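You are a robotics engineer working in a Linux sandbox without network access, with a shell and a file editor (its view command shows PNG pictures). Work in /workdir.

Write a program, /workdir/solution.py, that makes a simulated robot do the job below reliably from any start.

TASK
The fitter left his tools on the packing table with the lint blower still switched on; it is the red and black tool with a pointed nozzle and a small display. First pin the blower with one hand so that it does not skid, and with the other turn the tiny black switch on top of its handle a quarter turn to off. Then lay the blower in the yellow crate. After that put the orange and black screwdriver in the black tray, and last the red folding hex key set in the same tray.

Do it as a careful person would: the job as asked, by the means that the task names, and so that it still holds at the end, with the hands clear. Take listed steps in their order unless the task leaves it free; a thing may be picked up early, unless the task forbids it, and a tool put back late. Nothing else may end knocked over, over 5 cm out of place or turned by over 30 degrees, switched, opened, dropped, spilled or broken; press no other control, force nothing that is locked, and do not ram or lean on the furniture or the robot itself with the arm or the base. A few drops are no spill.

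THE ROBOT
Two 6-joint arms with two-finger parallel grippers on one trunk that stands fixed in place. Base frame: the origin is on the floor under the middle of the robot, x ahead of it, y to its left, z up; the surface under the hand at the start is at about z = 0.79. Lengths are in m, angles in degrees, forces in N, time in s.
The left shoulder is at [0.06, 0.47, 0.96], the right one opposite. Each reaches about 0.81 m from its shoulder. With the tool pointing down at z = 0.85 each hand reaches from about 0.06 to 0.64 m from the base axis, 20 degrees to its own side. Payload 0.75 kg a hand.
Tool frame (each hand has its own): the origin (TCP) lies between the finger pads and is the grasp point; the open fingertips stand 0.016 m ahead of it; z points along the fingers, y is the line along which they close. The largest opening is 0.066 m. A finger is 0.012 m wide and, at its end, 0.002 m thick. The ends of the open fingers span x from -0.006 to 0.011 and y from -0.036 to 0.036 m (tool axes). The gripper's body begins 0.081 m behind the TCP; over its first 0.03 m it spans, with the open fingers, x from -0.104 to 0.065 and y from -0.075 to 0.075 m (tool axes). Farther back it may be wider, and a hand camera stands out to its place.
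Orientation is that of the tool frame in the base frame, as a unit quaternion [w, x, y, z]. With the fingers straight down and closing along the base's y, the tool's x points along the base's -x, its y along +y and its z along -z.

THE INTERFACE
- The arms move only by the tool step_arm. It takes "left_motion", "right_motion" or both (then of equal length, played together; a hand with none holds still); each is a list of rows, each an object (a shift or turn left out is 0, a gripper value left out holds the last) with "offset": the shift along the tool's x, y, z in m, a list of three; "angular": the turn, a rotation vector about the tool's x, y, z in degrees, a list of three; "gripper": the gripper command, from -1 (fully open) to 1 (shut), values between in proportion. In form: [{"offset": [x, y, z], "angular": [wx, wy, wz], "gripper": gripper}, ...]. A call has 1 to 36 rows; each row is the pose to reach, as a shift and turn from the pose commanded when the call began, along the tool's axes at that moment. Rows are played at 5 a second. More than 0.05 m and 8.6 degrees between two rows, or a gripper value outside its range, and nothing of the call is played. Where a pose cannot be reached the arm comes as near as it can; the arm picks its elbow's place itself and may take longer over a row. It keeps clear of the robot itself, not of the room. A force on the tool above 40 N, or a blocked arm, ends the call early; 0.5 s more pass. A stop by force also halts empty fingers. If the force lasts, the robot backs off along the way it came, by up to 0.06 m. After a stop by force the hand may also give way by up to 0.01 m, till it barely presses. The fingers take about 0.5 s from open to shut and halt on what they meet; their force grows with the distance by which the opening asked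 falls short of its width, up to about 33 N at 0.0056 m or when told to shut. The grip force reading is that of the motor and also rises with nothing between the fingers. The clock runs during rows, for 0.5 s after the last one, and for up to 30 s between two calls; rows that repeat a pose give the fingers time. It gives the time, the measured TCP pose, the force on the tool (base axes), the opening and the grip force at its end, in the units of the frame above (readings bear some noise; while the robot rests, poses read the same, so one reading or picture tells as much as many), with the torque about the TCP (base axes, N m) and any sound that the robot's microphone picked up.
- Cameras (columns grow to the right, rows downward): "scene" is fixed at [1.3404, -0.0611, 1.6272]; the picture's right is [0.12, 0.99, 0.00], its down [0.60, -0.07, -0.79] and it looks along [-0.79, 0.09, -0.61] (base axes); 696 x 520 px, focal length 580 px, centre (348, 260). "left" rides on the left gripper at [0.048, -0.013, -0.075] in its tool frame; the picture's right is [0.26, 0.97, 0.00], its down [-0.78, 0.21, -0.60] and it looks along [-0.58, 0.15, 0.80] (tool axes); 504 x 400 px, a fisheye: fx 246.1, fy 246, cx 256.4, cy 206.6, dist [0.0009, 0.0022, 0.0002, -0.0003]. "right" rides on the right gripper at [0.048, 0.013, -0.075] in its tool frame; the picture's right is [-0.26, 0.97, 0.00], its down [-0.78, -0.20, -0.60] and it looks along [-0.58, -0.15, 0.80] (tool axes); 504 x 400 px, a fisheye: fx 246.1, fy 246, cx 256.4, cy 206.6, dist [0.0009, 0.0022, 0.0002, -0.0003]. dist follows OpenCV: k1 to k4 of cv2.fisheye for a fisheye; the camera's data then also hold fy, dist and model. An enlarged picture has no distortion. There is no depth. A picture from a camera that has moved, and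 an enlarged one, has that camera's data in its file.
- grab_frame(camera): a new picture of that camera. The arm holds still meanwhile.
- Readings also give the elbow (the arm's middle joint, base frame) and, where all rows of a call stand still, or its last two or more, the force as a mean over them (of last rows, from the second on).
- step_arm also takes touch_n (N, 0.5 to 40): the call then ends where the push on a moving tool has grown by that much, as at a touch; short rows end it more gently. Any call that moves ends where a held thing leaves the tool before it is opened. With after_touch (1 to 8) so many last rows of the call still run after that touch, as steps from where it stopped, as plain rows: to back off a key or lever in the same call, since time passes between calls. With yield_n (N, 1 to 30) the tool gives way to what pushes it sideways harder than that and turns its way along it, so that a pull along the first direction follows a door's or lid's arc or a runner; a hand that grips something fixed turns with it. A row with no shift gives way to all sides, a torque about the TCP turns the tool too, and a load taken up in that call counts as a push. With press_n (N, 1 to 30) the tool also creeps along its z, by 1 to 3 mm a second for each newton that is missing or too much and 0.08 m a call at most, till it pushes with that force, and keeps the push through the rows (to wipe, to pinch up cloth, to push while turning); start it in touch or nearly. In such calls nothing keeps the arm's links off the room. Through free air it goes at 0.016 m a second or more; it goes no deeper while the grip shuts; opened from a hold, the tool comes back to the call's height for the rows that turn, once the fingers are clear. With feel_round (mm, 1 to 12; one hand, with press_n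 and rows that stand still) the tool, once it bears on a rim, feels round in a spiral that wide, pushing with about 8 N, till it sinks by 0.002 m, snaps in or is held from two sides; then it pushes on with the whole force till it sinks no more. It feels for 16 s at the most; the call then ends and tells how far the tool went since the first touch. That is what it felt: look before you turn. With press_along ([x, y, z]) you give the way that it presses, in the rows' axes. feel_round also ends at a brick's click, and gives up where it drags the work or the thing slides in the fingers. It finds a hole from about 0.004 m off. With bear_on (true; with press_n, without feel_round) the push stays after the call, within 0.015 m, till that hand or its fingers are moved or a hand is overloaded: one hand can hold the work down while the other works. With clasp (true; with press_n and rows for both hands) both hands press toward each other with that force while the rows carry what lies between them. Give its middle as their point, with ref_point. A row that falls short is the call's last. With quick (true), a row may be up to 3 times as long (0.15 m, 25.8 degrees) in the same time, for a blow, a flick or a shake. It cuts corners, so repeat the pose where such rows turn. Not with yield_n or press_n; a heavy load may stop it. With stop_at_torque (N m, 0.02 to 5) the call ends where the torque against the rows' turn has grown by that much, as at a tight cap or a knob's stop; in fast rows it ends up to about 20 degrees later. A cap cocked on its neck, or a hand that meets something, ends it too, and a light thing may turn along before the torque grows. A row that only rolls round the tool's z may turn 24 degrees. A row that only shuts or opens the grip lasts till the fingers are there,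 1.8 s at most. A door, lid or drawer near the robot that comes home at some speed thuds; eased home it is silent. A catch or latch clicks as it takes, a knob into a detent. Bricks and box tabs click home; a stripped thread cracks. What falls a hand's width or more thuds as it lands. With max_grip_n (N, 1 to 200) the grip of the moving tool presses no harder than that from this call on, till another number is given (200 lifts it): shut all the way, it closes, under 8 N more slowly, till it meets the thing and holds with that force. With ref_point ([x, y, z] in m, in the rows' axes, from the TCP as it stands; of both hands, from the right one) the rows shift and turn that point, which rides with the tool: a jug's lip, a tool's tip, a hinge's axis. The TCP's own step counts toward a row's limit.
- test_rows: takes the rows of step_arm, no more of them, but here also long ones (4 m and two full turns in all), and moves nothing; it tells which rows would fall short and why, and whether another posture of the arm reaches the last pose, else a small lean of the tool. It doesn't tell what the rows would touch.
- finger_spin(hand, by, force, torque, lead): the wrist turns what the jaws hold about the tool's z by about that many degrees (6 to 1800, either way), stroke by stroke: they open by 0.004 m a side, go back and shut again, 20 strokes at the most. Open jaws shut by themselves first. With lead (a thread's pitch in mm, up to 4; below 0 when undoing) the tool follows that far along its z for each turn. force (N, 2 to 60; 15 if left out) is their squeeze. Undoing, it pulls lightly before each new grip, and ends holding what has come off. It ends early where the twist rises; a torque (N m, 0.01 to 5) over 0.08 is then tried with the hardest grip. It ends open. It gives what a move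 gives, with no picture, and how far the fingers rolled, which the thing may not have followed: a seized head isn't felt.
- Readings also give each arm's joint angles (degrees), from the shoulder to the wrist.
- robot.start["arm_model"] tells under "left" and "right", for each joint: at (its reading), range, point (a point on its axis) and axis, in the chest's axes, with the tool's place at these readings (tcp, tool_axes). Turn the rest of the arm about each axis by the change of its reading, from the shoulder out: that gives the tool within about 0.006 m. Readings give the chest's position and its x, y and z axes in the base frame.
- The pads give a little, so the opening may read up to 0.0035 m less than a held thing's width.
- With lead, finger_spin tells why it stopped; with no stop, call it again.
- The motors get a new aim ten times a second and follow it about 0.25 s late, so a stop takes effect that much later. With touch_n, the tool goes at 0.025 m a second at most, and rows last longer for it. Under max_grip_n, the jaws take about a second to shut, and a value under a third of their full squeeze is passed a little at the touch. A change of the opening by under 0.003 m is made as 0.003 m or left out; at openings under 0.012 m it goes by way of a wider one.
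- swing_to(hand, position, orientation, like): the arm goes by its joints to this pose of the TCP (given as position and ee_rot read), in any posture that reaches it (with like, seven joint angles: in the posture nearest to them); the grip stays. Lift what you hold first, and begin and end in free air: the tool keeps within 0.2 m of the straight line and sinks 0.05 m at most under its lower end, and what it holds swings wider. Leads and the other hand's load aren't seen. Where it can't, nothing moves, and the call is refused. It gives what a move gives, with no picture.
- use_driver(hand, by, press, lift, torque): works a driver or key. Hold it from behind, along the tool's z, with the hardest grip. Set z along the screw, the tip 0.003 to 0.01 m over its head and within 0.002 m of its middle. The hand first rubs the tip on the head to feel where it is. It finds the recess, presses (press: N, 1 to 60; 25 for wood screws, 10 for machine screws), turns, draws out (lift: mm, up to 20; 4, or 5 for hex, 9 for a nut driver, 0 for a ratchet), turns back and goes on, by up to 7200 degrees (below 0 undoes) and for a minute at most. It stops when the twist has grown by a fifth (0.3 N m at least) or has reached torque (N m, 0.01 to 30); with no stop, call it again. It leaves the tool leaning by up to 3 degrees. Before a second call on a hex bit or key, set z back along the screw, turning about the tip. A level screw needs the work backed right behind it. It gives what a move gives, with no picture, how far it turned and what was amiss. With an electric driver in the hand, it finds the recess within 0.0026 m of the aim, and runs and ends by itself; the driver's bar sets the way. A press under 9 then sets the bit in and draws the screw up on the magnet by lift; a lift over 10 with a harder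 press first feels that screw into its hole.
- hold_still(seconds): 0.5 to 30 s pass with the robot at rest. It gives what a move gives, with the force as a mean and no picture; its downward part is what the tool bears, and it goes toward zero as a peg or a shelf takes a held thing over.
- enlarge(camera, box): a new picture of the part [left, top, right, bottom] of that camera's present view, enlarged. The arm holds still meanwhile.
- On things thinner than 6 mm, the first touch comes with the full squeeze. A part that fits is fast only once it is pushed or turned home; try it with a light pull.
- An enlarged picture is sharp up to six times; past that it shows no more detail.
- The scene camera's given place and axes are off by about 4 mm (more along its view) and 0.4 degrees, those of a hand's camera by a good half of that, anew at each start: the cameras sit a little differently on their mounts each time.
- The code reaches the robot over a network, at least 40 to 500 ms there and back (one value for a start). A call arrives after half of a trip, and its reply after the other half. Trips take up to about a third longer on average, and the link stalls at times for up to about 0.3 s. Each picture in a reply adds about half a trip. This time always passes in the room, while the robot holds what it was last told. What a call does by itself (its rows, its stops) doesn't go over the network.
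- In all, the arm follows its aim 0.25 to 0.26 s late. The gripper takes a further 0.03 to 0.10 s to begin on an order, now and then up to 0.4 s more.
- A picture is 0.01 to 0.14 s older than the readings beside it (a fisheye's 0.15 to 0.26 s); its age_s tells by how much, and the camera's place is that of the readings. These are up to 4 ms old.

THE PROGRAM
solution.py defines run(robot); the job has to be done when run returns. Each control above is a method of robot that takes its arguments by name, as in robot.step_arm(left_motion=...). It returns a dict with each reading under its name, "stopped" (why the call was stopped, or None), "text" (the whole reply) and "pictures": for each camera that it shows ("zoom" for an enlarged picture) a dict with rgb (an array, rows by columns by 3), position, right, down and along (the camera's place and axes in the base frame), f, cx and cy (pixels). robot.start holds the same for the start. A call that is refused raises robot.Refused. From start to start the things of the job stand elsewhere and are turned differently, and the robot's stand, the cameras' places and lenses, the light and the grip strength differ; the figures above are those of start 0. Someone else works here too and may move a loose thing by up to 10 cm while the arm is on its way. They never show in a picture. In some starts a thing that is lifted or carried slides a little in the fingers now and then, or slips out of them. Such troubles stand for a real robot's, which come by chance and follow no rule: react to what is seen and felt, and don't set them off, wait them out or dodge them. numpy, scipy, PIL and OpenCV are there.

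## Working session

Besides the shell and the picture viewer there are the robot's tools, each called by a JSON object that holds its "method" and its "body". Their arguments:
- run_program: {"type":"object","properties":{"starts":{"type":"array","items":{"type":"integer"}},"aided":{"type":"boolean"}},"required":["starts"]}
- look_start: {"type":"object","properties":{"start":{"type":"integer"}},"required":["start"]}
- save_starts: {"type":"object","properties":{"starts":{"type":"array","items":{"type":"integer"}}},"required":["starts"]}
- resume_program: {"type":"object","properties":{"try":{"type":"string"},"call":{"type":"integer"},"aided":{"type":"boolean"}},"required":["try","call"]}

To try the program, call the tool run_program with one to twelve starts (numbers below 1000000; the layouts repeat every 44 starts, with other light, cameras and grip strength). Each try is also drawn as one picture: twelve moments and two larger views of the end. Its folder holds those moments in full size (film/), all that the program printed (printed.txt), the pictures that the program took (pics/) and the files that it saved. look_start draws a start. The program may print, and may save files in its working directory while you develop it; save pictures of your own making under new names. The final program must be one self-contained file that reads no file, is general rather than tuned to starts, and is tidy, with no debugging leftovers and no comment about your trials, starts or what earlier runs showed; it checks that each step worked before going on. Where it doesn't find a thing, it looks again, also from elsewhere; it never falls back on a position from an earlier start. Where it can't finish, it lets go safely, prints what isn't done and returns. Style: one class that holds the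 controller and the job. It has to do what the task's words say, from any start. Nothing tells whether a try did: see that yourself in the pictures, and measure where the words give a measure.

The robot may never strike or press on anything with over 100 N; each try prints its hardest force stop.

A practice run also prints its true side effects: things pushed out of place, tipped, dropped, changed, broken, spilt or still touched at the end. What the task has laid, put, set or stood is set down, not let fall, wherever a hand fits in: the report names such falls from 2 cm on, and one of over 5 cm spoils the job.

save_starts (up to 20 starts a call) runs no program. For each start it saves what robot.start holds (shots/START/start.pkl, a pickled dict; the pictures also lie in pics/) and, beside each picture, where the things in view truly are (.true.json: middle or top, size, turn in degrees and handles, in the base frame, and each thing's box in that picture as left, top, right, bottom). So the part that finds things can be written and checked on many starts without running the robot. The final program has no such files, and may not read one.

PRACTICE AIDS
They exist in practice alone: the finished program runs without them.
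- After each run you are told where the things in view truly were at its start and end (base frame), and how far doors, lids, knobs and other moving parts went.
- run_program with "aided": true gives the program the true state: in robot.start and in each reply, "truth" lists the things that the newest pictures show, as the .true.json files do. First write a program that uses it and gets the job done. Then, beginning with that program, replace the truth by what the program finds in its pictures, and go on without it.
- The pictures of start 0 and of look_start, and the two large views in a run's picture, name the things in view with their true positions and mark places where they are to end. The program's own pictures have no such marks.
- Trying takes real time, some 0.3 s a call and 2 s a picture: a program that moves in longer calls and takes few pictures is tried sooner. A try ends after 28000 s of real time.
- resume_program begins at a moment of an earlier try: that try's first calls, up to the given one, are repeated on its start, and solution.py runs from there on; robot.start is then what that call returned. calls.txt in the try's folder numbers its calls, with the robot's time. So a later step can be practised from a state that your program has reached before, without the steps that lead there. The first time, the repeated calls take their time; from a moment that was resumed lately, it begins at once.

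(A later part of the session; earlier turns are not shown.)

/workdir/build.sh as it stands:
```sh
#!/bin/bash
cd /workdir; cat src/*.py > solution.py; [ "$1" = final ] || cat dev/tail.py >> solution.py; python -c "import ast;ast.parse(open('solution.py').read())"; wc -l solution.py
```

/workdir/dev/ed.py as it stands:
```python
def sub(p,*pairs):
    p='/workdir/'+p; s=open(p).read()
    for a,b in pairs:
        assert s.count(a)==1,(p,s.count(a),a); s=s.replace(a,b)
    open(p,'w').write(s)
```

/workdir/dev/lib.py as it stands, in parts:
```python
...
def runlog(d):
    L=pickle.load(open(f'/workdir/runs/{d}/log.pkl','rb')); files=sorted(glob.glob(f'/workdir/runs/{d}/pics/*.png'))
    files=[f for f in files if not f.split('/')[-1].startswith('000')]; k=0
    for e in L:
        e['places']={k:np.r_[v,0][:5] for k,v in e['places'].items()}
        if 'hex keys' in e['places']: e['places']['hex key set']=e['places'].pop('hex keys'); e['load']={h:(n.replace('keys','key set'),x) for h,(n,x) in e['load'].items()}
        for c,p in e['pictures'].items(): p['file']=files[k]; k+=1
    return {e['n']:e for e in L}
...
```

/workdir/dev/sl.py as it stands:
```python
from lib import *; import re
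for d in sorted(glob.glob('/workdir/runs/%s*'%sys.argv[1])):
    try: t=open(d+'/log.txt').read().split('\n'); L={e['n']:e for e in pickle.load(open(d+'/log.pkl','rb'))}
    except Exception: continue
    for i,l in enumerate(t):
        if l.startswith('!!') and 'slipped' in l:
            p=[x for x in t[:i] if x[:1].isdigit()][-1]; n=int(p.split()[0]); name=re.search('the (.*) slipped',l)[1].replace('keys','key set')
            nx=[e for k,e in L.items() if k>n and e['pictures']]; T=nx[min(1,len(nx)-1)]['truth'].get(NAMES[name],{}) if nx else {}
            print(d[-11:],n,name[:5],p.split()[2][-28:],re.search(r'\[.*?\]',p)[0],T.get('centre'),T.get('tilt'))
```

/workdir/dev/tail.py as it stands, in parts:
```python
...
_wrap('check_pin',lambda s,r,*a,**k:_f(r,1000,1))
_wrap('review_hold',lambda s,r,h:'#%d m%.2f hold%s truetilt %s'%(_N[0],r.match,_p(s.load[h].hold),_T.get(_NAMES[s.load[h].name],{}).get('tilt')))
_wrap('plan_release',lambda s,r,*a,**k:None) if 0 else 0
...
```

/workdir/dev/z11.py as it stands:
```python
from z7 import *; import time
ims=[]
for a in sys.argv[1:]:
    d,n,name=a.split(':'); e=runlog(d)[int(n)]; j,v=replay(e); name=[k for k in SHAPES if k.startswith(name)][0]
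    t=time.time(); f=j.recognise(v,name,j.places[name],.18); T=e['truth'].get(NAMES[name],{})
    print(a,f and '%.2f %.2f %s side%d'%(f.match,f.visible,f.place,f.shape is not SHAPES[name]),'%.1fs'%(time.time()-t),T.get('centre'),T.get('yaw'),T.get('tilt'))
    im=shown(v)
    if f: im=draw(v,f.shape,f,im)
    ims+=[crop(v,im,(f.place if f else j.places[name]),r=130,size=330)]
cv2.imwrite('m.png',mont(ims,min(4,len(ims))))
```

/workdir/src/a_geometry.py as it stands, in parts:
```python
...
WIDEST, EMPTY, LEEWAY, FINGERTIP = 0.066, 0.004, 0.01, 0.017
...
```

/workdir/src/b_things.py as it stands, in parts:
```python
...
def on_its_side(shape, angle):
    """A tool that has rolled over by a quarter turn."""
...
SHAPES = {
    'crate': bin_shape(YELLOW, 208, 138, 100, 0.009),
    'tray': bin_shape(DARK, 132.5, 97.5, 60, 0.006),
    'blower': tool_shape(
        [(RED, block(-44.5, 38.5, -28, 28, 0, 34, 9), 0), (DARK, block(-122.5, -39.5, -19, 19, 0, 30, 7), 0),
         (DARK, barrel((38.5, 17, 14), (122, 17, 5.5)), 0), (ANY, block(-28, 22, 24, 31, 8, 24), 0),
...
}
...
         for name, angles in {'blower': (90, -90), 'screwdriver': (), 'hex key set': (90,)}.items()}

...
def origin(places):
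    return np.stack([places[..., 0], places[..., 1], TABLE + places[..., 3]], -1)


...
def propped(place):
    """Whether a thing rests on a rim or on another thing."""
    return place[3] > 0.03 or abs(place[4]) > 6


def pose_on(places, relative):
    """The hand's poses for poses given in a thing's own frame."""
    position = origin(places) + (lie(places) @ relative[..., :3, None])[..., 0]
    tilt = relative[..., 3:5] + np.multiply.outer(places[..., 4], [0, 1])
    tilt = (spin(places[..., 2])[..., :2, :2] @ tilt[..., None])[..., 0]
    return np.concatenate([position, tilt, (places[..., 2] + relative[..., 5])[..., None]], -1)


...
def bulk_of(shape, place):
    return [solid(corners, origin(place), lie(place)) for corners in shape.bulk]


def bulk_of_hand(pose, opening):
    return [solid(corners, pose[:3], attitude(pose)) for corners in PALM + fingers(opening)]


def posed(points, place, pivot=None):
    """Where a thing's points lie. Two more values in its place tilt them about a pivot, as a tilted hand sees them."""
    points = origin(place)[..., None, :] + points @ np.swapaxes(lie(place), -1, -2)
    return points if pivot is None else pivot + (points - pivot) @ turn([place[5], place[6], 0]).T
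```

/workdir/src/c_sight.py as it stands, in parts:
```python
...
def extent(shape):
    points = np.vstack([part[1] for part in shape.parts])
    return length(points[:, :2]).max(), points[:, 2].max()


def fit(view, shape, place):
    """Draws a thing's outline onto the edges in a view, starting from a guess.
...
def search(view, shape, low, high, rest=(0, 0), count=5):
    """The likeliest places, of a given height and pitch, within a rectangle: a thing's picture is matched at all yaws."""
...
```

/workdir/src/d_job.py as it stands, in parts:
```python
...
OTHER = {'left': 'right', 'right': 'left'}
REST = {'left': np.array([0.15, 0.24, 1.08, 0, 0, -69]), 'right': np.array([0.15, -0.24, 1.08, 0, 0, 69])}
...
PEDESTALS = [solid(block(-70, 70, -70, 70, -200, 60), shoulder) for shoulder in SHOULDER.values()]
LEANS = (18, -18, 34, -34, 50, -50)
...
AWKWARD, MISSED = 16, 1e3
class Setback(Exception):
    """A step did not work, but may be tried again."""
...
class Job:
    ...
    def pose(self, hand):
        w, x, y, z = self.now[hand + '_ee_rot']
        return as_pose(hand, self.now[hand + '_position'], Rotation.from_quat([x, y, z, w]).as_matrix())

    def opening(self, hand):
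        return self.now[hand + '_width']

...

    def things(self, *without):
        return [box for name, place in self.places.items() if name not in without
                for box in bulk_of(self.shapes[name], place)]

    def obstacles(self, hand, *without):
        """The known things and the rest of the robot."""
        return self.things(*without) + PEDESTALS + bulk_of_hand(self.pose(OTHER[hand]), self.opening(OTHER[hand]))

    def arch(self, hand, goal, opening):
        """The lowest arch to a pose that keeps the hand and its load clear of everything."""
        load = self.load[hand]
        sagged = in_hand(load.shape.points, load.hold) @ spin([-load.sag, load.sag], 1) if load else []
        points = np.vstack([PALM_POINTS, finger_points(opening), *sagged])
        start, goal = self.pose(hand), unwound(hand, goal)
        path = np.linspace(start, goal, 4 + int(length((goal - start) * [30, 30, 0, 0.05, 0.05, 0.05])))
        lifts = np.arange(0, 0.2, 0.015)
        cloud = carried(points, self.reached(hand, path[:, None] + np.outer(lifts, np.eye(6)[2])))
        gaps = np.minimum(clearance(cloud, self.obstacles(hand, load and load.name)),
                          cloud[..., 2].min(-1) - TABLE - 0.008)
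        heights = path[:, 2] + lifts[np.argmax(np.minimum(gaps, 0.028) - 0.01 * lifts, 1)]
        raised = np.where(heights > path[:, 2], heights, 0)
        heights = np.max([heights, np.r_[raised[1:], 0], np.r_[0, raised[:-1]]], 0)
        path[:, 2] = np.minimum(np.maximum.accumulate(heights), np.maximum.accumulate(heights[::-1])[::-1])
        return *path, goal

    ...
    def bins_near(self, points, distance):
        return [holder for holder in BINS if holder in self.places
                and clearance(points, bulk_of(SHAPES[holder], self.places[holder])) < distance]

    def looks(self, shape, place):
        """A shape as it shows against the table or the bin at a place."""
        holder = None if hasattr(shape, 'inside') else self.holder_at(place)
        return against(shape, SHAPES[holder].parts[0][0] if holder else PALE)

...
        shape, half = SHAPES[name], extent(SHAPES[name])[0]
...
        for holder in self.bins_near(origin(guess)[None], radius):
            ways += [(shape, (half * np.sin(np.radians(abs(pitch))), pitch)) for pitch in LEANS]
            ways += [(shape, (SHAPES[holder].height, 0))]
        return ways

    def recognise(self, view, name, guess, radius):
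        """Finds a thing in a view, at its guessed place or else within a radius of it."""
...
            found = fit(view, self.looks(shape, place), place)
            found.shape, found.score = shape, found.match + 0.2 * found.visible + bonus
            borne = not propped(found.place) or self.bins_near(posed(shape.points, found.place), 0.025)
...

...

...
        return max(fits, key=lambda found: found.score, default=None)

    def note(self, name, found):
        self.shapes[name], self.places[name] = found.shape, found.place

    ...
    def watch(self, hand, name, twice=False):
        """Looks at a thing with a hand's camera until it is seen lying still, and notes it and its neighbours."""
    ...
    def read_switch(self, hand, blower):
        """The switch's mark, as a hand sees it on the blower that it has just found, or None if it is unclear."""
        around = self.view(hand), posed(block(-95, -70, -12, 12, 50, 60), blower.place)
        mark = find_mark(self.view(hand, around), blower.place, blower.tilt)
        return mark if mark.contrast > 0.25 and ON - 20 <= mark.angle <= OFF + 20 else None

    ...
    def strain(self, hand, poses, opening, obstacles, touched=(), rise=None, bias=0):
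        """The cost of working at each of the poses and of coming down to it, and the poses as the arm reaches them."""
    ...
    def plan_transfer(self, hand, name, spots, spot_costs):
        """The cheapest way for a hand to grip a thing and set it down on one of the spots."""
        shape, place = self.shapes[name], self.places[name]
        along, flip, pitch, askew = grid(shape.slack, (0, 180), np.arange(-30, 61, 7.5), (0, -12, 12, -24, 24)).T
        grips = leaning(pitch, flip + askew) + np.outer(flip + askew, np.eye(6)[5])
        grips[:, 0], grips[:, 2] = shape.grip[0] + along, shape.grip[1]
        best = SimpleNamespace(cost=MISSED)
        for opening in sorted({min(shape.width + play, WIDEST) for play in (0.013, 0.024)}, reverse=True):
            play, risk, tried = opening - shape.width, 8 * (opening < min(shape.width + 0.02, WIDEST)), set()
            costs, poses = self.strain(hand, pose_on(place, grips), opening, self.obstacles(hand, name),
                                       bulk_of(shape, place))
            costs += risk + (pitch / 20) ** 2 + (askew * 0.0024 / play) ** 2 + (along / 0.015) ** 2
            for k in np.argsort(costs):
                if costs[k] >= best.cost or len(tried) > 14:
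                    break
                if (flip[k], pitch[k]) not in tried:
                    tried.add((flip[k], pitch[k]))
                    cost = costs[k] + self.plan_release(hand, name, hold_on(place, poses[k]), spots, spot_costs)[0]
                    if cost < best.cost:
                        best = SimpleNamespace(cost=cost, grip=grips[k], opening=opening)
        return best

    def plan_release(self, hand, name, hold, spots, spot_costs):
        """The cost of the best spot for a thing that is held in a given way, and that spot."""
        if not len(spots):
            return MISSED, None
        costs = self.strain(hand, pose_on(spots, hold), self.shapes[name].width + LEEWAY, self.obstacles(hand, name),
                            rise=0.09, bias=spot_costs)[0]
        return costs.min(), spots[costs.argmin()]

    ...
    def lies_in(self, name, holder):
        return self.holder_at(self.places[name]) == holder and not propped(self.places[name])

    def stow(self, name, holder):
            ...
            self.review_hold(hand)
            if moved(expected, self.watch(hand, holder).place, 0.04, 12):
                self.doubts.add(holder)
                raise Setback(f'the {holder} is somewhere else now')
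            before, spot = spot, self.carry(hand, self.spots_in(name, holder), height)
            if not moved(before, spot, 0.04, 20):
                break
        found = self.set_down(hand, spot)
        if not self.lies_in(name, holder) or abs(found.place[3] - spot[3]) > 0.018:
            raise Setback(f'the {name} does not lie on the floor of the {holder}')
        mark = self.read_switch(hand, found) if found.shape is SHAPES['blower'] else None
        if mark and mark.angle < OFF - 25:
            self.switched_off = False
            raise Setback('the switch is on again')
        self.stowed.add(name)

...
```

```bash
cd /workdir/dev && python - <<'E'
import re
p='/workdir/src/d_job.py'; s=open(p).read()
a=s.index('    def ways_to_lie('); b=s.index('    def note(self')
s=s[:a]+'''    def odd_ways(self, name, guess, radius):
        """The shapes, heights and pitches of a tool that has fallen on its side or onto a rim."""
        shape, half = SHAPES[name], extent(SHAPES[name])[0]
        ways = [(side, (0, 0)) for side in SIDES[name]]
        for holder in self.bins_near(origin(guess)[None], radius):
            ways += [(shape, (half * np.sin(np.radians(abs(pitch))), pitch)) for pitch in LEANS]
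            ways += [(shape, (SHAPES[holder].height, 0))]
        return ways

    def recognise(self, view, name, guess, radius):
        """Finds a thing in a view, at its guessed place or else within a radius of it."""
        def judged(shape, place, least_match, least_visible, bonus):
            found = fit(view, self.looks(shape, place), place)
            found.shape, found.score = shape, found.match + 0.2 * found.visible + bonus
            borne = not propped(found.place) or self.bins_near(posed(shape.points, found.place), 0.025)
            return [found] if borne and found.match > least_match and found.visible > least_visible else []

        def searched(shape, rest, least_match, bonus):
            places = search(view, self.looks(shape, guess), guess[:2] - radius, guess[:2] + radius, rest)
            return [found for place in places for found in judged(shape, place, least_match, 0.25, bonus)]

        fits = judged(self.shapes[name], guess, 0.55, 0.15, 0.03)
        if not any(found.match > 0.85 for found in fits):
            fits += searched(SHAPES[name], (0, 0), 0.64, 0)
        if name in SIDES and name in self.doubts and not any(found.match > 0.73 for found in fits):
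            for shape, rest in self.odd_ways(name, guess, radius):
                fits += searched(shape, rest, 0.72, -0.08)
        return max(fits, key=lambda found: found.score, default=None)

'''+s[b:]
open(p,'w').write(s)
from ed import sub
sub('src/b_things.py',('''STANCES = {name: [SHAPES[name]] + [on_its_side(SHAPES[name], angle) for angle in angles]
           for name''','''SIDES = {name: [on_its_side(SHAPES[name], angle) for angle in angles]
         for name'''))
E
python z11.py 011_start19:118:screw 011_start42:115:hex 011_start11:140:screw; python s6.py; tail -3 ../runs/011_start9/log.txt | cut -c1-100; python - <<'E'
from lib import *
L=runlog('011_start9'); print([(n,e['where']) for n,e in L.items() if e['pictures'] and n>59])
E
```

```text
011_start19:118:screw 0.76 1.00 [  0.532  -0.169 350.16    0.008   0.   ] side0 1.2s [0.532, -0.169, 0.809] -11.0 0
011_start42:115:hex 0.70 0.85 [ 0.614  0.037 93.912 -0.    -0.   ] side0 9.8s [0.604, 0.031, 0.804] 92.0 0
011_start11:140:screw 0.99 0.73 [  0.423  -0.479 158.647   0.043  26.495] side0 12.8s [0.419, -0.477, 0.84] 159.0 32
('blower', True) 12 searched [0.855 0.88  0.899] direct [0.855 0.88  0.905] bad [0.446 0.591 0.615] gap 0.27
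('screwdriver', True) 12 searched [0.815 0.865 0.888] direct [0.83  0.858 0.885] bad [0.436 0.638 0.655] gap 0.21
('hex key set', True) 12 searched [0.813 0.818 0.934] direct [0.211 0.814 0.937] bad [0.623 0.745 0.771] gap 0.07
('tray', True) 12 searched [0.893 0.899 0.971] direct [0.894 0.901 0.969] bad [0.44  0.475 0.494] gap 0.45
('crate', True) 12 searched [0.849 0.883 0.992] direct [0.847 0.887 0.992] bad [0.535 0.64  0.646] gap 0.29
('blower', False) 68 searched [0.    0.911 0.959] direct [0.581 0.92  0.962] bad [0.585 0.751 0.981] gap -0.98
('screwdriver', False) 24 searched [0.862 0.937 0.993] direct [0.87  0.931 0.991] bad [0.582 0.642 0.65 ] gap 0.25
('hex key set', False) 18 searched [0.832 0.933 0.968] direct [0.839 0.929 0.97 ] bad [0.536 0.638 0.741] gap 0.21
81 t201.2 finish/park/withdraw/rise/go/move L 12 [447 129 960][-24 -2 -90] F[0 -1 -8] Tz0.13 w47.8/0
82 t202.4 finish/park/withdraw/swing L 0 [447 129 958][-24 -2 -90] F[1 -1 5] Tz-0.01 w47.8/0  stops 
83 t205.8 finish/park/travel/move L 12 [148 241 1075][6 2 -69] F[0 5 -8] Tz-0.07 w65.8/0  stops so f
[]
```

```bash
cd /workdir && ./build.sh
```

```text
1338 solution.py
```

{"method": "run_program", "body": {"starts": [9,8,13,39,42,11,19,20], "aided": true}}

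```text
start 9: the program ran to its end; ended at 416 s after 183 calls; force stops 0; side effects: none; picture: runs/012_start9/film.png
truly, at the start (base frame, m): lint blower middle [0.513, 0.071, 0.807], turned -94.0 degrees; lint blower switch middle [0.519, 0.154, 0.835], turned to 90.0 degrees (shut 0.0, open 90.0); steamed yarn crate top [0.403, 0.515, 0.794], turned -89.0 degrees; cross screwdriver middle [0.364, -0.103, 0.805], turned -86.0 degrees; condensate tray top [0.493, -0.448, 0.794], turned -174.0 degrees; hex key set middle [0.675, -0.184, 0.804], turned -162.0 degrees; condensate tray middle [0.493, -0.448, 0.82], turned -174.0 degrees
truly, at the end (base frame, m): lint blower middle [0.421, 0.501, 0.811], turned -73.0 degrees; lint blower switch middle [0.396, 0.58, 0.839], turned to 0.0 degrees (shut 0.0, open 90.0); steamed yarn crate top [0.403, 0.515, 0.794], turned -89.0 degrees; cross screwdriver middle [0.496, -0.478, 0.809], turned -157.0 degrees; condensate tray top [0.493, -0.448, 0.794], turned -174.0 degrees; hex key set middle [0.448, -0.425, 0.808], turned -143.0 degrees
truly, parts that move: lint blower switch turns from 0 (shut) to 90 (open) degrees: 90 at the start, -0 to 90 on the way, 0 at the end
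Trying again: the hex key set slipped out of the right hand.
Trying again: the hex key set slipped out of the right hand.
Done.
t416

start 8: the program ran to its end; ended at 278 s after 156 calls; force stops 0; side effects: none; picture: runs/012_start8/film.png
truly, at the start (base frame, m): lint blower middle [0.428, -0.241, 0.807], turned -82.0 degrees; lint blower switch middle [0.417, -0.159, 0.835], turned to 90.0 degrees (shut 0.0, open 90.0); steamed yarn crate top [0.469, 0.281, 0.794], turned 148.0 degrees; cross screwdriver middle [0.306, -0.539, 0.805], turned 113.0 degrees; condensate tray top [0.527, -0.575, 0.794], turned -89.0 degrees; hex key set middle [0.623, -0.281, 0.804], turned -114.0 degrees; steamed yarn crate middle [0.469, 0.281, 0.84], turned 148.0 degrees
truly, at the end (base frame, m): lint blower middle [0.496, 0.282, 0.811], turned -32.0 degrees; lint blower switch middle [0.426, 0.326, 0.839], turned to 0.0 degrees (shut 0.0, open 90.0); steamed yarn crate top [0.469, 0.281, 0.794], turned 148.0 degrees; cross screwdriver middle [0.497, -0.577, 0.809], turned 107.0 degrees; condensate tray top [0.527, -0.575, 0.794], turned -89.0 degrees; hex key set middle [0.557, -0.53, 0.808], turned 111.0 degrees; steamed yarn crate middle [0.469, 0.281, 0.84], turned 148.0 degrees
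truly, parts that move: lint blower switch turns from 0 (shut) to 90 (open) degrees: 90 at the start, -0 to 90 on the way, 0 at the end
Trying again: the blower is somewhere else now.
Done.
t278

start 13: the program ran to its end; ended at 263 s after 147 calls; force stops 0; side effects: none; picture: runs/012_start13/film.png
truly, at the start (base frame, m): lint blower middle [0.505, -0.118, 0.807], turned -103.0 degrees; lint blower switch middle [0.524, -0.037, 0.835], turned to 90.0 degrees (shut 0.0, open 90.0); steamed yarn crate top [0.448, 0.282, 0.794], turned -136.0 degrees; cross screwdriver middle [0.367, -0.326, 0.805], turned -173.0 degrees; condensate tray top [0.52, -0.594, 0.794], turned 46.0 degrees; hex key set middle [0.579, -0.357, 0.804], turned 1.0 degrees; steamed yarn crate middle [0.448, 0.282, 0.84], turned -136.0 degrees
truly, at the end (base frame, m): lint blower middle [0.444, 0.26, 0.811], turned 43.0 degrees; lint blower switch middle [0.384, 0.203, 0.839], turned to 0.0 degrees (shut 0.0, open 90.0); steamed yarn crate top [0.448, 0.282, 0.794], turned -136.0 degrees; cross screwdriver middle [0.5, -0.574, 0.809], turned -146.0 degrees; condensate tray top [0.52, -0.594, 0.794], turned 46.0 degrees; hex key set middle [0.507, -0.629, 0.808], turned 32.0 degrees; steamed yarn crate middle [0.448, 0.282, 0.84], turned -136.0 degrees
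truly, parts that move: lint blower switch turns from 0 (shut) to 90 (open) degrees: 90 at the start, -0 to 90 on the way, 0 at the end
Done.
t264

start 39: the program ran to its end; ended at 437 s after 200 calls; force stops 0; side effects: none; picture: runs/012_start39/film.png
truly, at the start (base frame, m): lint blower middle [0.431, -0.067, 0.807], turned -156.0 degrees; lint blower switch middle [0.506, -0.034, 0.835], turned to 90.0 degrees (shut 0.0, open 90.0); steamed yarn crate top [0.454, 0.416, 0.794], turned -51.0 degrees; cross screwdriver middle [0.338, -0.294, 0.805], turned 146.0 degrees; condensate tray top [0.629, -0.435, 0.794], turned -80.0 degrees; hex key set middle [0.669, -0.149, 0.804], turned -44.0 degrees; condensate tray middle [0.629, -0.435, 0.82], turned -80.0 degrees
truly, at the end (base frame, m): lint blower middle [0.483, 0.409, 0.811], turned -50.0 degrees; lint blower switch middle [0.431, 0.472, 0.839], turned to 0.0 degrees (shut 0.0, open 90.0); steamed yarn crate top [0.454, 0.416, 0.794], turned -51.0 degrees; cross screwdriver middle [0.593, -0.441, 0.809], turned -98.0 degrees; condensate tray top [0.63, -0.435, 0.794], turned -80.0 degrees; hex key set middle [0.657, -0.477, 0.808], turned 100.0 degrees; steamed yarn crate middle [0.454, 0.416, 0.84], turned -51.0 degrees
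truly, parts that move: lint blower switch turns from 0 (shut) to 90 (open) degrees: 90 at the start, -0 to 90 on the way, 0 at the end
Trying again: the blower slipped out of the right hand.
Trying again: the hex key set slipped out of the right hand.
Done.
t437

start 42: the program ran to its end; ended at 343 s after 165 calls; force stops 0; side effects: none; picture: runs/012_start42/film.png
truly, at the start (base frame, m): lint blower middle [0.439, 0.146, 0.807], turned -116.0 degrees; lint blower switch middle [0.474, 0.221, 0.835], turned to 90.0 degrees (shut 0.0, open 90.0); steamed yarn crate top [0.487, 0.538, 0.794], turned -3.0 degrees; cross screwdriver middle [0.269, -0.087, 0.805], turned -117.0 degrees; condensate tray top [0.533, -0.222, 0.794], turned -96.0 degrees; hex key set middle [0.604, 0.031, 0.804], turned 92.0 degrees; condensate tray middle [0.533, -0.222, 0.82], turned -96.0 degrees
truly, at the end (base frame, m): lint blower middle [0.472, 0.529, 0.811], turned -4.0 degrees; lint blower switch middle [0.39, 0.534, 0.839], turned to 0.0 degrees (shut 0.0, open 90.0); steamed yarn crate top [0.487, 0.538, 0.794], turned -3.0 degrees; cross screwdriver middle [0.499, -0.22, 0.809], turned 98.0 degrees; condensate tray top [0.533, -0.222, 0.794], turned -96.0 degrees; hex key set middle [0.574, -0.279, 0.808], turned -92.0 degrees
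truly, parts that move: lint blower switch turns from 0 (shut) to 90 (open) degrees: 90 at the start, -0 to 90 on the way, 0 at the end
Trying again: the hex key set slipped out of the left hand.
Done.
t343

start 11: the program ran to its end; ended at 292 s after 167 calls; force stops 0; side effects: none; picture: runs/012_start11/film.png
truly, at the start (base frame, m): lint blower middle [0.509, -0.157, 0.807], turned -116.0 degrees; lint blower switch middle [0.544, -0.083, 0.835], turned to 90.0 degrees (shut 0.0, open 90.0); steamed yarn crate top [0.381, 0.302, 0.794], turned 80.0 degrees; cross screwdriver middle [0.279, -0.517, 0.805], turned -106.0 degrees; condensate tray top [0.593, -0.466, 0.794], turned 69.0 degrees; hex key set middle [0.661, -0.228, 0.804], turned 160.0 degrees; steamed yarn crate middle [0.381, 0.302, 0.84], turned 80.0 degrees; condensate tray middle [0.593, -0.466, 0.82], turned 69.0 degrees
truly, at the end (base frame, m): lint blower middle [0.393, 0.282, 0.811], turned -100.0 degrees; lint blower switch middle [0.407, 0.363, 0.839], turned to 0.0 degrees (shut 0.0, open 90.0); steamed yarn crate top [0.379, 0.302, 0.794], turned 80.0 degrees; cross screwdriver middle [0.564, -0.456, 0.809], turned 84.0 degrees; condensate tray top [0.595, -0.465, 0.794], turned 69.0 degrees; hex key set middle [0.635, -0.444, 0.808], turned 84.0 degrees; steamed yarn crate middle [0.379, 0.302, 0.84], turned 80.0 degrees
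truly, parts that move: lint blower switch turns from 0 (shut) to 90 (open) degrees: 90 at the start, -0 to 90 on the way, 0 at the end
Trying again: the blower slipped out of the right hand.
Done.
t292

start 19: the program ran to its end; ended at 388 s after 181 calls; force stops 0; side effects: none; picture: runs/012_start19/film.png
truly, at the start (base frame, m): lint blower middle [0.404, 0.226, 0.807], turned -163.0 degrees; lint blower switch middle [0.483, 0.25, 0.835], turned to 90.0 degrees (shut 0.0, open 90.0); steamed yarn crate top [0.467, 0.579, 0.794], turned -38.0 degrees; cross screwdriver middle [0.282, -0.23, 0.805], turned -45.0 degrees; condensate tray top [0.528, -0.137, 0.794], turned 4.0 degrees; hex key set middle [0.507, 0.024, 0.804], turned 157.0 degrees; condensate tray middle [0.528, -0.137, 0.82], turned 4.0 degrees; wax ring middle [0.65, 0.109, 0.798], turned -90.0 degrees; steamed yarn crate middle [0.467, 0.579, 0.84], turned -38.0 degrees
truly, at the end (base frame, m): lint blower middle [0.493, 0.572, 0.811], turned -39.0 degrees; lint blower switch middle [0.429, 0.624, 0.839], turned to 0.0 degrees (shut 0.0, open 90.0); cross screwdriver middle [0.534, -0.169, 0.809], turned -10.0 degrees; condensate tray top [0.529, -0.137, 0.794], turned 4.0 degrees; hex key set middle [0.578, -0.119, 0.808], turned 4.0 degrees
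truly, parts that move: lint blower switch turns from 0 (shut) to 90 (open) degrees: 90 at the start, 0 to 90 on the way, 0 at the end
Trying again: the blower is somewhere else now.
Trying again: there is no way to get at the hex key set.
Done.
t388

start 20: the program ran to its end; ended at 307 s after 148 calls; force stops 0; side effects: none; picture: runs/012_start20/film.png
truly, at the start (base frame, m): lint blower middle [0.453, -0.105, 0.807], turned -161.0 degrees; lint blower switch middle [0.532, -0.079, 0.835], turned to 90.0 degrees (shut 0.0, open 90.0); steamed yarn crate top [0.54, 0.193, 0.794], turned -169.0 degrees; cross screwdriver middle [0.284, -0.57, 0.805], turned 96.0 degrees; condensate tray top [0.641, -0.574, 0.794], turned -169.0 degrees; hex key set middle [0.668, -0.374, 0.804], turned -59.0 degrees; steamed yarn crate middle [0.54, 0.193, 0.84], turned -169.0 degrees; condensate tray middle [0.641, -0.574, 0.82], turned -169.0 degrees
truly, at the end (base frame, m): lint blower middle [0.57, 0.212, 0.811], turned 12.0 degrees; lint blower switch middle [0.489, 0.195, 0.839], turned to 0.0 degrees (shut 0.0, open 90.0); steamed yarn crate top [0.54, 0.193, 0.794], turned -169.0 degrees; cross screwdriver middle [0.636, -0.54, 0.809], turned 23.0 degrees; condensate tray top [0.642, -0.574, 0.794], turned -169.0 degrees; hex key set middle [0.685, -0.587, 0.808], turned -6.0 degrees
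truly, parts that move: lint blower switch turns from 0 (shut) to 90 (open) degrees: 90 at the start, -0 to 90 on the way, 0 at the end
Done.
t307
```

```bash
cd /workdir/dev && python sum.py 012; python sl.py 012; cd ..; for d in runs/012_*; do echo $d $(grep -h "review_hold" $d/log.txt | grep -o "m0.[0-9]*\|m1.00\|truetilt [0-9]*" | sed 's/truetilt /t/' | tr '\n' ' '); done; grep -h "STOP" runs/012_*/log.txt | grep -v "left the tool" | cut -c1-170 | head -20
```

```text
012_start11 28 blowe /put_aside/carry/travel/move [301 -64 854] [0.302, -0.08, 0.807] 0
012_start39 28 blowe /put_aside/carry/travel/move [378 -37 884] [0.402, -0.06, 0.807] 0
012_start39 155 hex k ow/arrange/pick/rise/go/move [665 -128 869] [0.664, -0.124, 0.804] 0
012_start42 111 hex k ow/arrange/pick/rise/go/move [612 54 857] [0.618, 0.029, 0.804] 0
/012_start9 120 hex k ow/arrange/pick/rise/go/move [681 -192 860] [0.677, -0.185, 0.804] 0
/012_start9 134 hex k ow/arrange/pick/rise/go/move [682 -192 859] [0.675, -0.187, 0.804] 0
runs/012_start11 m0.96 t1 m0.95 t2 m0.90 t1 m0.84 t2 m1.00 t1 m0.99 t8 m0.70 t1 m0.90 t3 m0.89 t1 m0.92 t6
runs/012_start13 m0.96 t1 m0.92 t2 m0.93 t1 m0.87 t3 m0.95 t11 m0.99 t11 m0.95 t1 m0.93 t3
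runs/012_start19 m0.97 t1 m0.96 t4 m0.81 t1 m0.87 t5 m0.52 t0 m0.96 t1 m0.90 t1 m0.92 t2 m0.93 t1 m0.86 t2 m0.90 t3
runs/012_start20 m0.96 t2 m0.96 t3 m0.89 t2 m0.93 t2 m0.97 t0 m0.95 t2 m0.94 t2 m0.92 t3
runs/012_start39 m0.97 t1 m0.97 t1 m0.93 t3 m0.77 t1 m0.90 t1 m0.98 t1 m0.99 t7 m0.49 t1 m0.74 t7 m0.94 t1 m0.91 t17
runs/012_start42 m0.89 t1 m0.86 t3 m0.95 t5 m0.99 t6 m0.69 t1 m0.58 t1 m0.97 t0 m0.92 t2 m0.94 t16 m0.95 t6
runs/012_start8 m0.98 t1 m0.98 t5 m0.93 t1 m0.90 t1 m0.99 t6 m0.95 t7 m0.97 t0 m0.95 t5
runs/012_start9 m0.89 t1 m0.86 t5 m0.87 t4 m0.98 t4 m0.94 t6 m0.96 t6 m0.82 t2 m0.75 t3 m0.96 t1 m0.87 t1
59 t105.5 switch_off/turn_switch L 15 [284 1 850][-4 1 -101] F[2 -4 1] Tz-0.05 w8.3/33 STOP the torque grew by the amount asked; the comm
61 t142.7 switch_off/turn_switch L 15 [419 199 851][-2 1 3] F[4 -2 4] Tz-0.03 w8.6/29 STOP the torque grew by the amount asked; the comm
62 t126.4 switch_off/turn_switch L 15 [293 -36 854][-2 0 -101] F[-1 1 0] Tz0.01 w8.5/27 STOP the torque grew by the amount asked; the comm heard: click
77 t155.6 switch_off/turn_switch L 15 [325 72 848][-0 0 28] F[3 -5 4] Tz0.01 w8.7/25 STOP the torque grew by the amount asked; the comm
66 t108.9 switch_off/turn_switch L 15 [302 41 852][-0 1 53] F[2 -5 3] Tz-0.03 w8.5/21 STOP the torque grew by the amount asked; the comm
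39 t95.5 switch_off/turn_switch L 15 [523 160 847][1 0 42] F[-10 9 -0] Tz-0.03 w9.4/22 STOP the torque grew by the amount asked; the commTraceback (most recent call last):
  File "/workdir/dev/sum.py", line 12, in <module>
    m=length(tplace(T[k])[:2]-tplace(first[k])[:2])
             ~~~~~~^^^^^^
  File "/workdir/dev/lib.py", line 7, in tplace
    c=t.get('centre') or t['top']; return np.array([c[0],c[1],t['yaw'],0.,0])
                                                              ~^^^^^^^
KeyError: 'yaw'
```

```bash
cd /workdir; grep -B14 -A12 "no way" runs/012_start19/log.txt | cut -c1-140; grep -h "pick/settle" runs/012_start{9,8,13}/log.txt | cut -c1-130 | head -24
```

```text
142 t315.4 stow/arrange/pick/set_fingers L 2 [510 28 811][-9 -19 -22] F[-18 19 4] Tz-0.06 w35.5/29 
143 t317.7 stow/arrange/pick/rise/go/move L 8 [511 28 854][-8 -19 -22] F[1 -2 -10] Tz-0.07 w35.5/29  err[1.2 0.4 -1.5]
   review_hold #144 m0.90 hold[-0 0 24][0 23 180] truetilt 1
145 t323.8 stow/arrange/put_aside/carry/travel/move L 18 [298 -58 850][-21 -5 -75] F[2 -0 4] Tz-0.03 w35.5/29  err[-1.8 2.9 -6.0]
   review_hold #146 m0.92 hold[-0 0 25][0 23 180] truetilt 2
147 t327.4 stow/arrange/put_aside/carry/travel/move L 6 [299 -59 846][-22 -6 -75] F[1 -3 4] Tz-0.07 w35.5/29  err[-1.4 1.0 -1.0]
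148 t328.9 stow/arrange/put_aside/set_down/go/move L 4 [299 -60 833][-22 -6 -75] F[1 -3 4] Tz-0.07 w35.5/29  err[-0.9 0.2 -1.3]
149 t331.1 stow/arrange/put_aside/set_down/move L 8 [301 -62 815][-23 -6 -75] F[-2 4 10] Tz-0.11 w35.5/29  err[1.1 -1.6 6.8]
150 t332.4 stow/arrange/put_aside/set_down/set_fingers L 2 [301 -62 813][-23 -6 -75] F[2 -3 10] Tz-0.22 w45.6/0 
151 t335.3 stow/arrange/put_aside/set_down/rise/go/move L 11 [304 -62 928][-23 -7 -75] F[1 -1 -9] Tz0.06 w45.6/0  err[2.4 0.1 4.8]
152 t336.6 stow/arrange/put_aside/set_down/set_fingers L 2 [304 -62 929][-23 -7 -75] F[7 -9 -4] Tz-0.04 w65.5/0 
   recognise #153 hex key set [293.2 -64.9 103.8 1.0] tilt[-0.1 1.1] m0.99 v0.89 err[-2.8 0.1 -0.2]
   recognise #153 tray [531.5 -132.2 4.5 -1.3] tilt[-1.7 3.1] m0.95 v0.74 err[2.5 4.8 0.5]
   plan_transfer right hex key set 1000.0 
!! there is no way to get at the hex key set
154 t340.5 stow/locate/<genexpr>/look_at/park/travel/move L 12 [151 238 1078][5 2 -69] F[-3 10 -8] Tz-0.03 w65.5/0  err[0.6 -2.1 -1.5]
155 t343.2 stow/locate/<genexpr>/look_at/travel/move R 10 [292 -64 990][0 -0 60] F[-9 -16 -6] Tz0.02 w65.9/0  err[-1.1 1.2 0.4]
   recognise #156 hex key set [294.3 -71.2 105.6 -3.6] tilt[0.2 -2.9] m0.96 v1.00 err[-1.7 -6.2 1.6]
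   recognise #157 hex key set [296.8 -72.6 105.7 -5.8] tilt[0.6 -2.3] m0.95 v1.00 err[0.8 -7.6 1.7]
   recognise #157 tray [533.6 -131.5 6.2 -2.5] tilt[-0.9 -1.7] m0.93 v0.57 err[4.6 5.5 2.2]
   plan_transfer right hex key set 7.0 [0 0 22][0 -22 0]
158 t349.3 stow/pick/approach/travel/move R 12 [308 -114 902][22 6 105] F[10 12 -2] Tz0.18 w60.0/0  err[0.7 -1.9 -2.0]
   recognise #159 hex key set [293.7 -67.5 106.5 -5.1] tilt[-0.8 -0.8] m0.96 v1.00 err[-2.3 -2.5 2.5]
   recognise #159 tray [531.9 -129.1 8.0 -3.7] tilt[-0.0 -0.3] m1.00 v0.35 err[2.9 7.9 4.0]
160 t352.0 stow/pick/approach/go/move R 8 [299 -82 846][21 5 106] F[-7 -11 4] Tz0.22 w60.0/0  err[1.8 -0.4 0.9]
   recognise #161 hex key set [293.3 -65.6 106.7 -4.1] tilt[-1.2 -1.4] m0.97 v1.00 err[-2.7 -0.6 2.7]
   recognise #163 hex key set [293.5 -65.5 106.6 -4.0] tilt[-1.3 -1.1] m0.97 v1.00 err[-2.5 -0.5 2.6]
58 t135.3 stow/pick/settle/move L 4 [519 97 845][-6 -5 -97] F[3 -4 5] Tz0.03 w66.0/0  err[2.7 1.6 1.6]
59 t137.1 stow/pick/settle/move L 4 [516 94 843][-6 -4 -97] F[-3 2 3] Tz-0.06 w66.0/0  err[-0.6 -1.2 -0.9]
60 t139.4 stow/pick/settle/move L 7 [516 93 809][-6 -4 -97] F[-16 12 3] Tz-0.05 w66.0/0  err[-2.3 0.9 -0.8]
92 t228.5 stow/pick/settle/move R 7 [354 -48 813][1 1 87] F[4 4 6] Tz0.00 w56.0/0  err[-1.1 0.2 -0.7]
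118 t284.5 stow/arrange/pick/settle/move R 8 [676 -192 812][10 -36 12] F[-24 -11 3] Tz-0.04 w60.1/0  err[-1.7 -0.1 0.5]
132 t311.2 stow/arrange/pick/settle/move R 8 [679 -194 811][10 -35 13] F[-26 -12 3] Tz0.05 w60.1/0  err[-0.7 -0.4 -0.3]
146 t338.3 stow/arrange/pick/settle/move R 8 [678 -194 814][11 -35 14] F[-25 -12 3] Tz0.06 w59.9/0  err[0.4 0.4 1.6]
169 t383.8 stow/pick/settle/move R 8 [456 -187 813][2 -6 15] F[-8 -7 4] Tz-0.02 w59.8/0  err[1.3 0.7 1.0]
20 t30.0 switch_off/arrange/pick/settle/move R 5 [421 -221 844][3 1 93] F[14 10 -3] Tz0.01 w66.0/0  err[-2.4 0.0 -4.2]
21 t31.4 switch_off/arrange/pick/settle/move R 4 [424 -221 846][3 1 93] F[2 3 -8] Tz-0.04 w66.0/0  err[0.6 -0.8 -2.3]
22 t32.7 switch_off/arrange/pick/settle/move R 4 [421 -220 848][3 1 93] F[9 3 -6] Tz-0.02 w66.0/0  err[-2.4 0.3 -0.9]
23 t34.1 switch_off/arrange/pick/settle/move R 4 [423 -222 848][3 1 93] F[-5 -3 3] Tz0.15 w66.0/0  err[-0.5 -0.9 -0.1]
24 t36.1 switch_off/arrange/pick/settle/move R 7 [424 -219 816][4 1 93] F[4 0 7] Tz0.07 w66.0/0  err[1.0 -0.1 1.5]
85 t138.4 stow/pick/settle/move L 5 [308 -20 848][-6 -0 -84] F[10 -17 -2] Tz-0.02 w65.5/0  err[0.1 0.3 0.1]
86 t140.7 stow/pick/settle/move L 8 [308 -22 812][-6 -0 -84] F[2 -4 4] Tz-0.02 w65.5/0  err[-0.1 2.4 -1.8]
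119 t209.8 stow/pick/settle/move R 8 [336 -596 811][9 2 -73] F[2 -2 7] Tz0.08 w56.0/0  err[0.2 -1.3 -0.4]
142 t247.4 stow/pick/settle/move R 8 [628 -277 820][16 -8 62] F[3 0 4] Tz0.19 w60.0/0  err[0.6 -0.3 0.6]
20 t32.5 switch_off/arrange/pick/settle/move R 5 [501 -114 842][15 -3 74] F[20 15 -3] Tz0.11 w65.9/0  err[-2.7 -2.1 -6.7]
21 t34.1 switch_off/arrange/pick/settle/move R 5 [504 -113 848][15 -4 74] F[4 4 -6] Tz0.06 w65.9/0  err[0.7 -1.3 -0.7]
22 t35.5 switch_off/arrange/pick/settle/move R 4 [503 -112 848][15 -4 74] F[16 11 -4] Tz0.07 w65.9/0  err[-0.2 -0.9 0.2]
23 t37.6 switch_off/arrange/pick/settle/move R 8 [505 -104 812][15 -4 74] F[-17 -13 3] Tz0.15 w65.9/0  err[-0.7 -1.7 -2.0]
78 t132.6 stow/pick/settle/move L 5 [323 -47 848][-8 -4 -58] F[10 -22 -1] Tz-0.02 w65.9/0  err[0.4 -0.4 -0.3]
79 t134.8 stow/pick/settle/move L 8 [328 -55 819][-9 -5 -58] F[-6 13 4] Tz0.00 w65.9/0  err[2.5 -3.8 4.5]
80 t136.4 stow/pick/settle/move L 5 [324 -48 810][-8 -4 -57] F[1 -3 3] Tz0.02 w65.9/0  err[-1.2 3.9 -3.7]
```

```bash
cd /workdir; for d in 012_start9 012_start39 012_start42 010_start1 010_start6 011_start20; do grep -B3 "hex key.* slipped" runs/$d/log.txt | grep -v "^!!\|^--" | cut -c1-200 | sed 's/stow.arrange.//; s/stow.//;s/; the commanded.*//' ; done; cd dev; python - <<'E'
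from lib import *
L=runlog('012_start9'); print(L[120]['now']['text'][:300]); print(L[117]['truth']['hex key set'])
E
```

```text
118 t284.5 pick/settle/move R 8 [676 -192 812][10 -36 12] F[-24 -11 3] Tz-0.04 w60.1/0  err[-1.7 -0.1 0.5]
119 t286.1 pick/set_fingers R 2 [678 -192 813][10 -36 12] F[-23 -12 4] Tz-0.05 w35.9/21 
120 t288.8 pick/rise/go/move R 8 [681 -192 860][10 -36 12] F[16 8 2] Tz-0.05 w0.0/17 STOP the held thing left the tool
132 t311.2 pick/settle/move R 8 [679 -194 811][10 -35 13] F[-26 -12 3] Tz0.05 w60.1/0  err[-0.7 -0.4 -0.3]
133 t313.2 pick/set_fingers R 2 [680 -194 812][10 -35 13] F[-17 -10 4] Tz0.07 w35.9/22 
134 t315.9 pick/rise/go/move R 8 [682 -192 859][11 -36 13] F[17 8 2] Tz-0.08 w0.0/15 STOP the held thing left the tool
153 t334.0 pick/settle/move R 9 [663 -129 820][-3 -50 -17] F[-23 -18 5] Tz0.29 w60.1/0  err[-0.4 -0.1 0.3]
154 t336.0 pick/set_fingers R 2 [665 -128 823][-3 -50 -18] F[-6 -4 4] Tz-0.32 w35.6/25 
155 t339.1 pick/rise/go/move R 8 [665 -128 869][-2 -51 -17] F[4 2 -0] Tz0.01 w0.0/19 STOP the held thing left the tool
109 t211.0 pick/settle/move L 8 [612 56 812][-37 -20 -62] F[-25 16 4] Tz0.20 w60.1/0  err[-0.2 -0.4 -0.1]
110 t212.3 pick/set_fingers L 2 [612 55 812][-37 -20 -62] F[-20 12 5] Tz0.18 w35.7/22 
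111 t214.5 pick/rise/go/move L 8 [612 54 857][-38 -21 -62] F[15 -8 1] Tz-0.22 w0.0/17 STOP the held thing left the tool
130 t256.0 pick/settle/move R 8 [690 -247 811][21 -25 40] F[-26 -8 3] Tz-0.15 w59.5/0  err[0.0 0.6 0.7]
131 t257.9 pick/set_fingers R 2 [690 -246 811][21 -25 40] F[-18 -5 4] Tz-0.08 w35.7/33 
132 t260.3 pick/rise/go/move R 7 [691 -246 851][21 -25 40] F[15 4 2] Tz0.11 w0.0/26 STOP the held thing left the tool
144 t245.4 pick/settle/move R 7 [571 -294 811][-1 -1 64] F[3 0 5] Tz0.01 w60.0/0  err[-1.0 -0.1 -0.6]
145 t247.2 pick/set_fingers R 2 [572 -294 811][-1 -0 64] F[-5 -2 5] Tz0.02 w35.5/33 
146 t249.5 pick/rise/go/move R 7 [572 -293 846][-1 -1 64] F[5 3 2] Tz-0.02 w0.0/26 STOP the held thing left the tool
175 t358.3 pick/settle/move R 7 [670 -370 818][-16 -19 -50] F[-25 -6 3] Tz-0.19 w59.8/0  err[0.1 -0.1 0.1]
176 t359.9 pick/set_fingers R 2 [672 -370 819][-16 -19 -50] F[6 2 3] Tz-0.16 w35.6/27 
177 t362.6 pick/rise/go/move R 7 [674 -370 858][-15 -20 -50] F[-18 -5 -3] Tz0.10 w0.0/21 STOP the held thing left the tool
clock: 288.8
left_position: [0.1499, 0.2401, 1.0776]
left_ee_rot: [-0.042, 0.564, 0.824, 0.027]
left_force: [1.6, -2.5, 1.7]
left_wrist_torque: [0.16, 0.13, -0.03]
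left_width: 0.0659
left_finger_force: 0.1
left_joint angles: [68.5, -17.5, 0.0, 105.1, 0.1, 98.1, -0.3]
left_elbow: [0.0478, 0.5011, 1.2
{'name': 'hex key set', 'centre': [0.675, -0.184, 0.804], 'size': [0.105, 0.036, 0.028], 'yaw': -162.0, 'tilt': 0, 'foot_top_z': [0.79, 0.818]}
```

```bash
cd /workdir/dev && grep -h "somewhere else" ../runs/01*/log.txt | sort | uniq -c; python - <<'E'
from ed import sub
sub('src/d_job.py',
('''    def obstacles(self, hand, *without):
        """The known things and the rest of the robot."""
        return self.things(*without) + PEDESTALS + bulk_of_hand(self.pose(OTHER[hand]), self.opening(OTHER[hand]))
''','''    def obstacles(self, name, other_pose):
        """The known things but one, and the rest of the robot with the other hand at a pose."""
        return self.things(name) + PEDESTALS + bulk_of_hand(other_pose, WIDEST)
'''),
('''    def things(self, *without):
        return [box for name, place in self.places.items() if name not in without
''','''    def things(self, *without):
        return [box for name, place in self.places.items() if name not in without
''' ),
("self.obstacles(hand, load and load.name)","self.obstacles(load and load.name, self.pose(OTHER[hand]))"),
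('''opening, self.obstacles(hand, name),
                                       bulk_of(shape, place))''','''opening, obstacles, bulk_of(shape, place))'''),
('''        best = SimpleNamespace(cost=MISSED)
        for opening in''','''        best, obstacles = SimpleNamespace(cost=MISSED), self.obstacles(name, REST[OTHER[hand]])
        for opening in'''),
('''        costs = self.strain(hand, pose_on(spots, hold), self.shapes[name].width + LEEWAY, self.obstacles(hand, name),
                            rise=0.09, bias=spot_costs)[0]
''','''        costs = self.strain(hand, pose_on(spots, hold), self.shapes[name].width + LEEWAY,
                            self.obstacles(name, REST[OTHER[hand]]), rise=0.09, bias=spot_costs)[0]
'''),
('''        if not self.lies_in(name, holder) or abs(found.place[3] - spot[3]) > 0.018:
            raise Setback(f'the {name} does not lie on the floor of the {holder}')
        mark = self.read_switch(hand, found) if found.shape is SHAPES['blower'] else None
''','''        mark = self.read_switch(hand, found) if found.shape is SHAPES['blower'] else None
        self.watch(hand, holder)
        if not self.lies_in(name, holder) or abs(found.place[3] - spot[3]) > 0.018:
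            raise Setback(f'the {name} does not lie on the floor of the {holder}')
'''))
sub('dev/lib.py',("t['yaw'],0.,0])","t.get('yaw',0),0.,0])"))
E
cd .. && ./build.sh && cd dev && python sum.py 012
```

```text
     11 !! the blower is somewhere else now
      1 !! the hex keys is somewhere else now
      1 !! the screwdriver is somewhere else now
1338 solution.py
8 MOVED  ball 751 skid 1/-1 sw0 w8.5 pin[-9.2 4.1 -0.3] mk45,135,135 m0.67 none4 hold0.90 stops0 mv1
9 skid 1/0 sw0 w8.8 pin[-3.6 2.5 -2.1] mk45,135,None m0.65 none2 hold0.75 stops0 mv3
11 MOVED  ball 188 skid 9/-1 sw0 w8.5 pin[-4.3 4.8 -2.4] mk45,135,135 m0.71 none2 hold0.70 stops0 mv2
13 MOVED  ball 454 skid 5/1 sw0 w8.3 pin[-5.4 3.3 0.1] mk45,135,None m0.68 none2 hold0.87 stops0 mv1
19 MOVED  ball 558 skid 1/1 sw0 w8.6 pin[-9.0 -1.7 2.1] mk45,135,135 m0.71 none3 hold0.52 stops0 mv2
20 MOVED  ball 640 skid 1/1 sw0 w8.5 pin[-4.1 5.3 -4.6] mk45,135,135 m0.73 none2 hold0.89 stops0 mv1
39 MOVED  ball 771 skid 2/-1 sw0 w8.5 pin[-2.2 1.7 -1.5] mk45,135,130 m0.78 none0 hold0.49 stops0 mv4
42 MOVED  ball 558 skid 0/1 sw0 w8.7 pin[-4.6 1.8 -0.1] mk45,135,135 m0.69 none2 hold0.58 stops0 mv2
```

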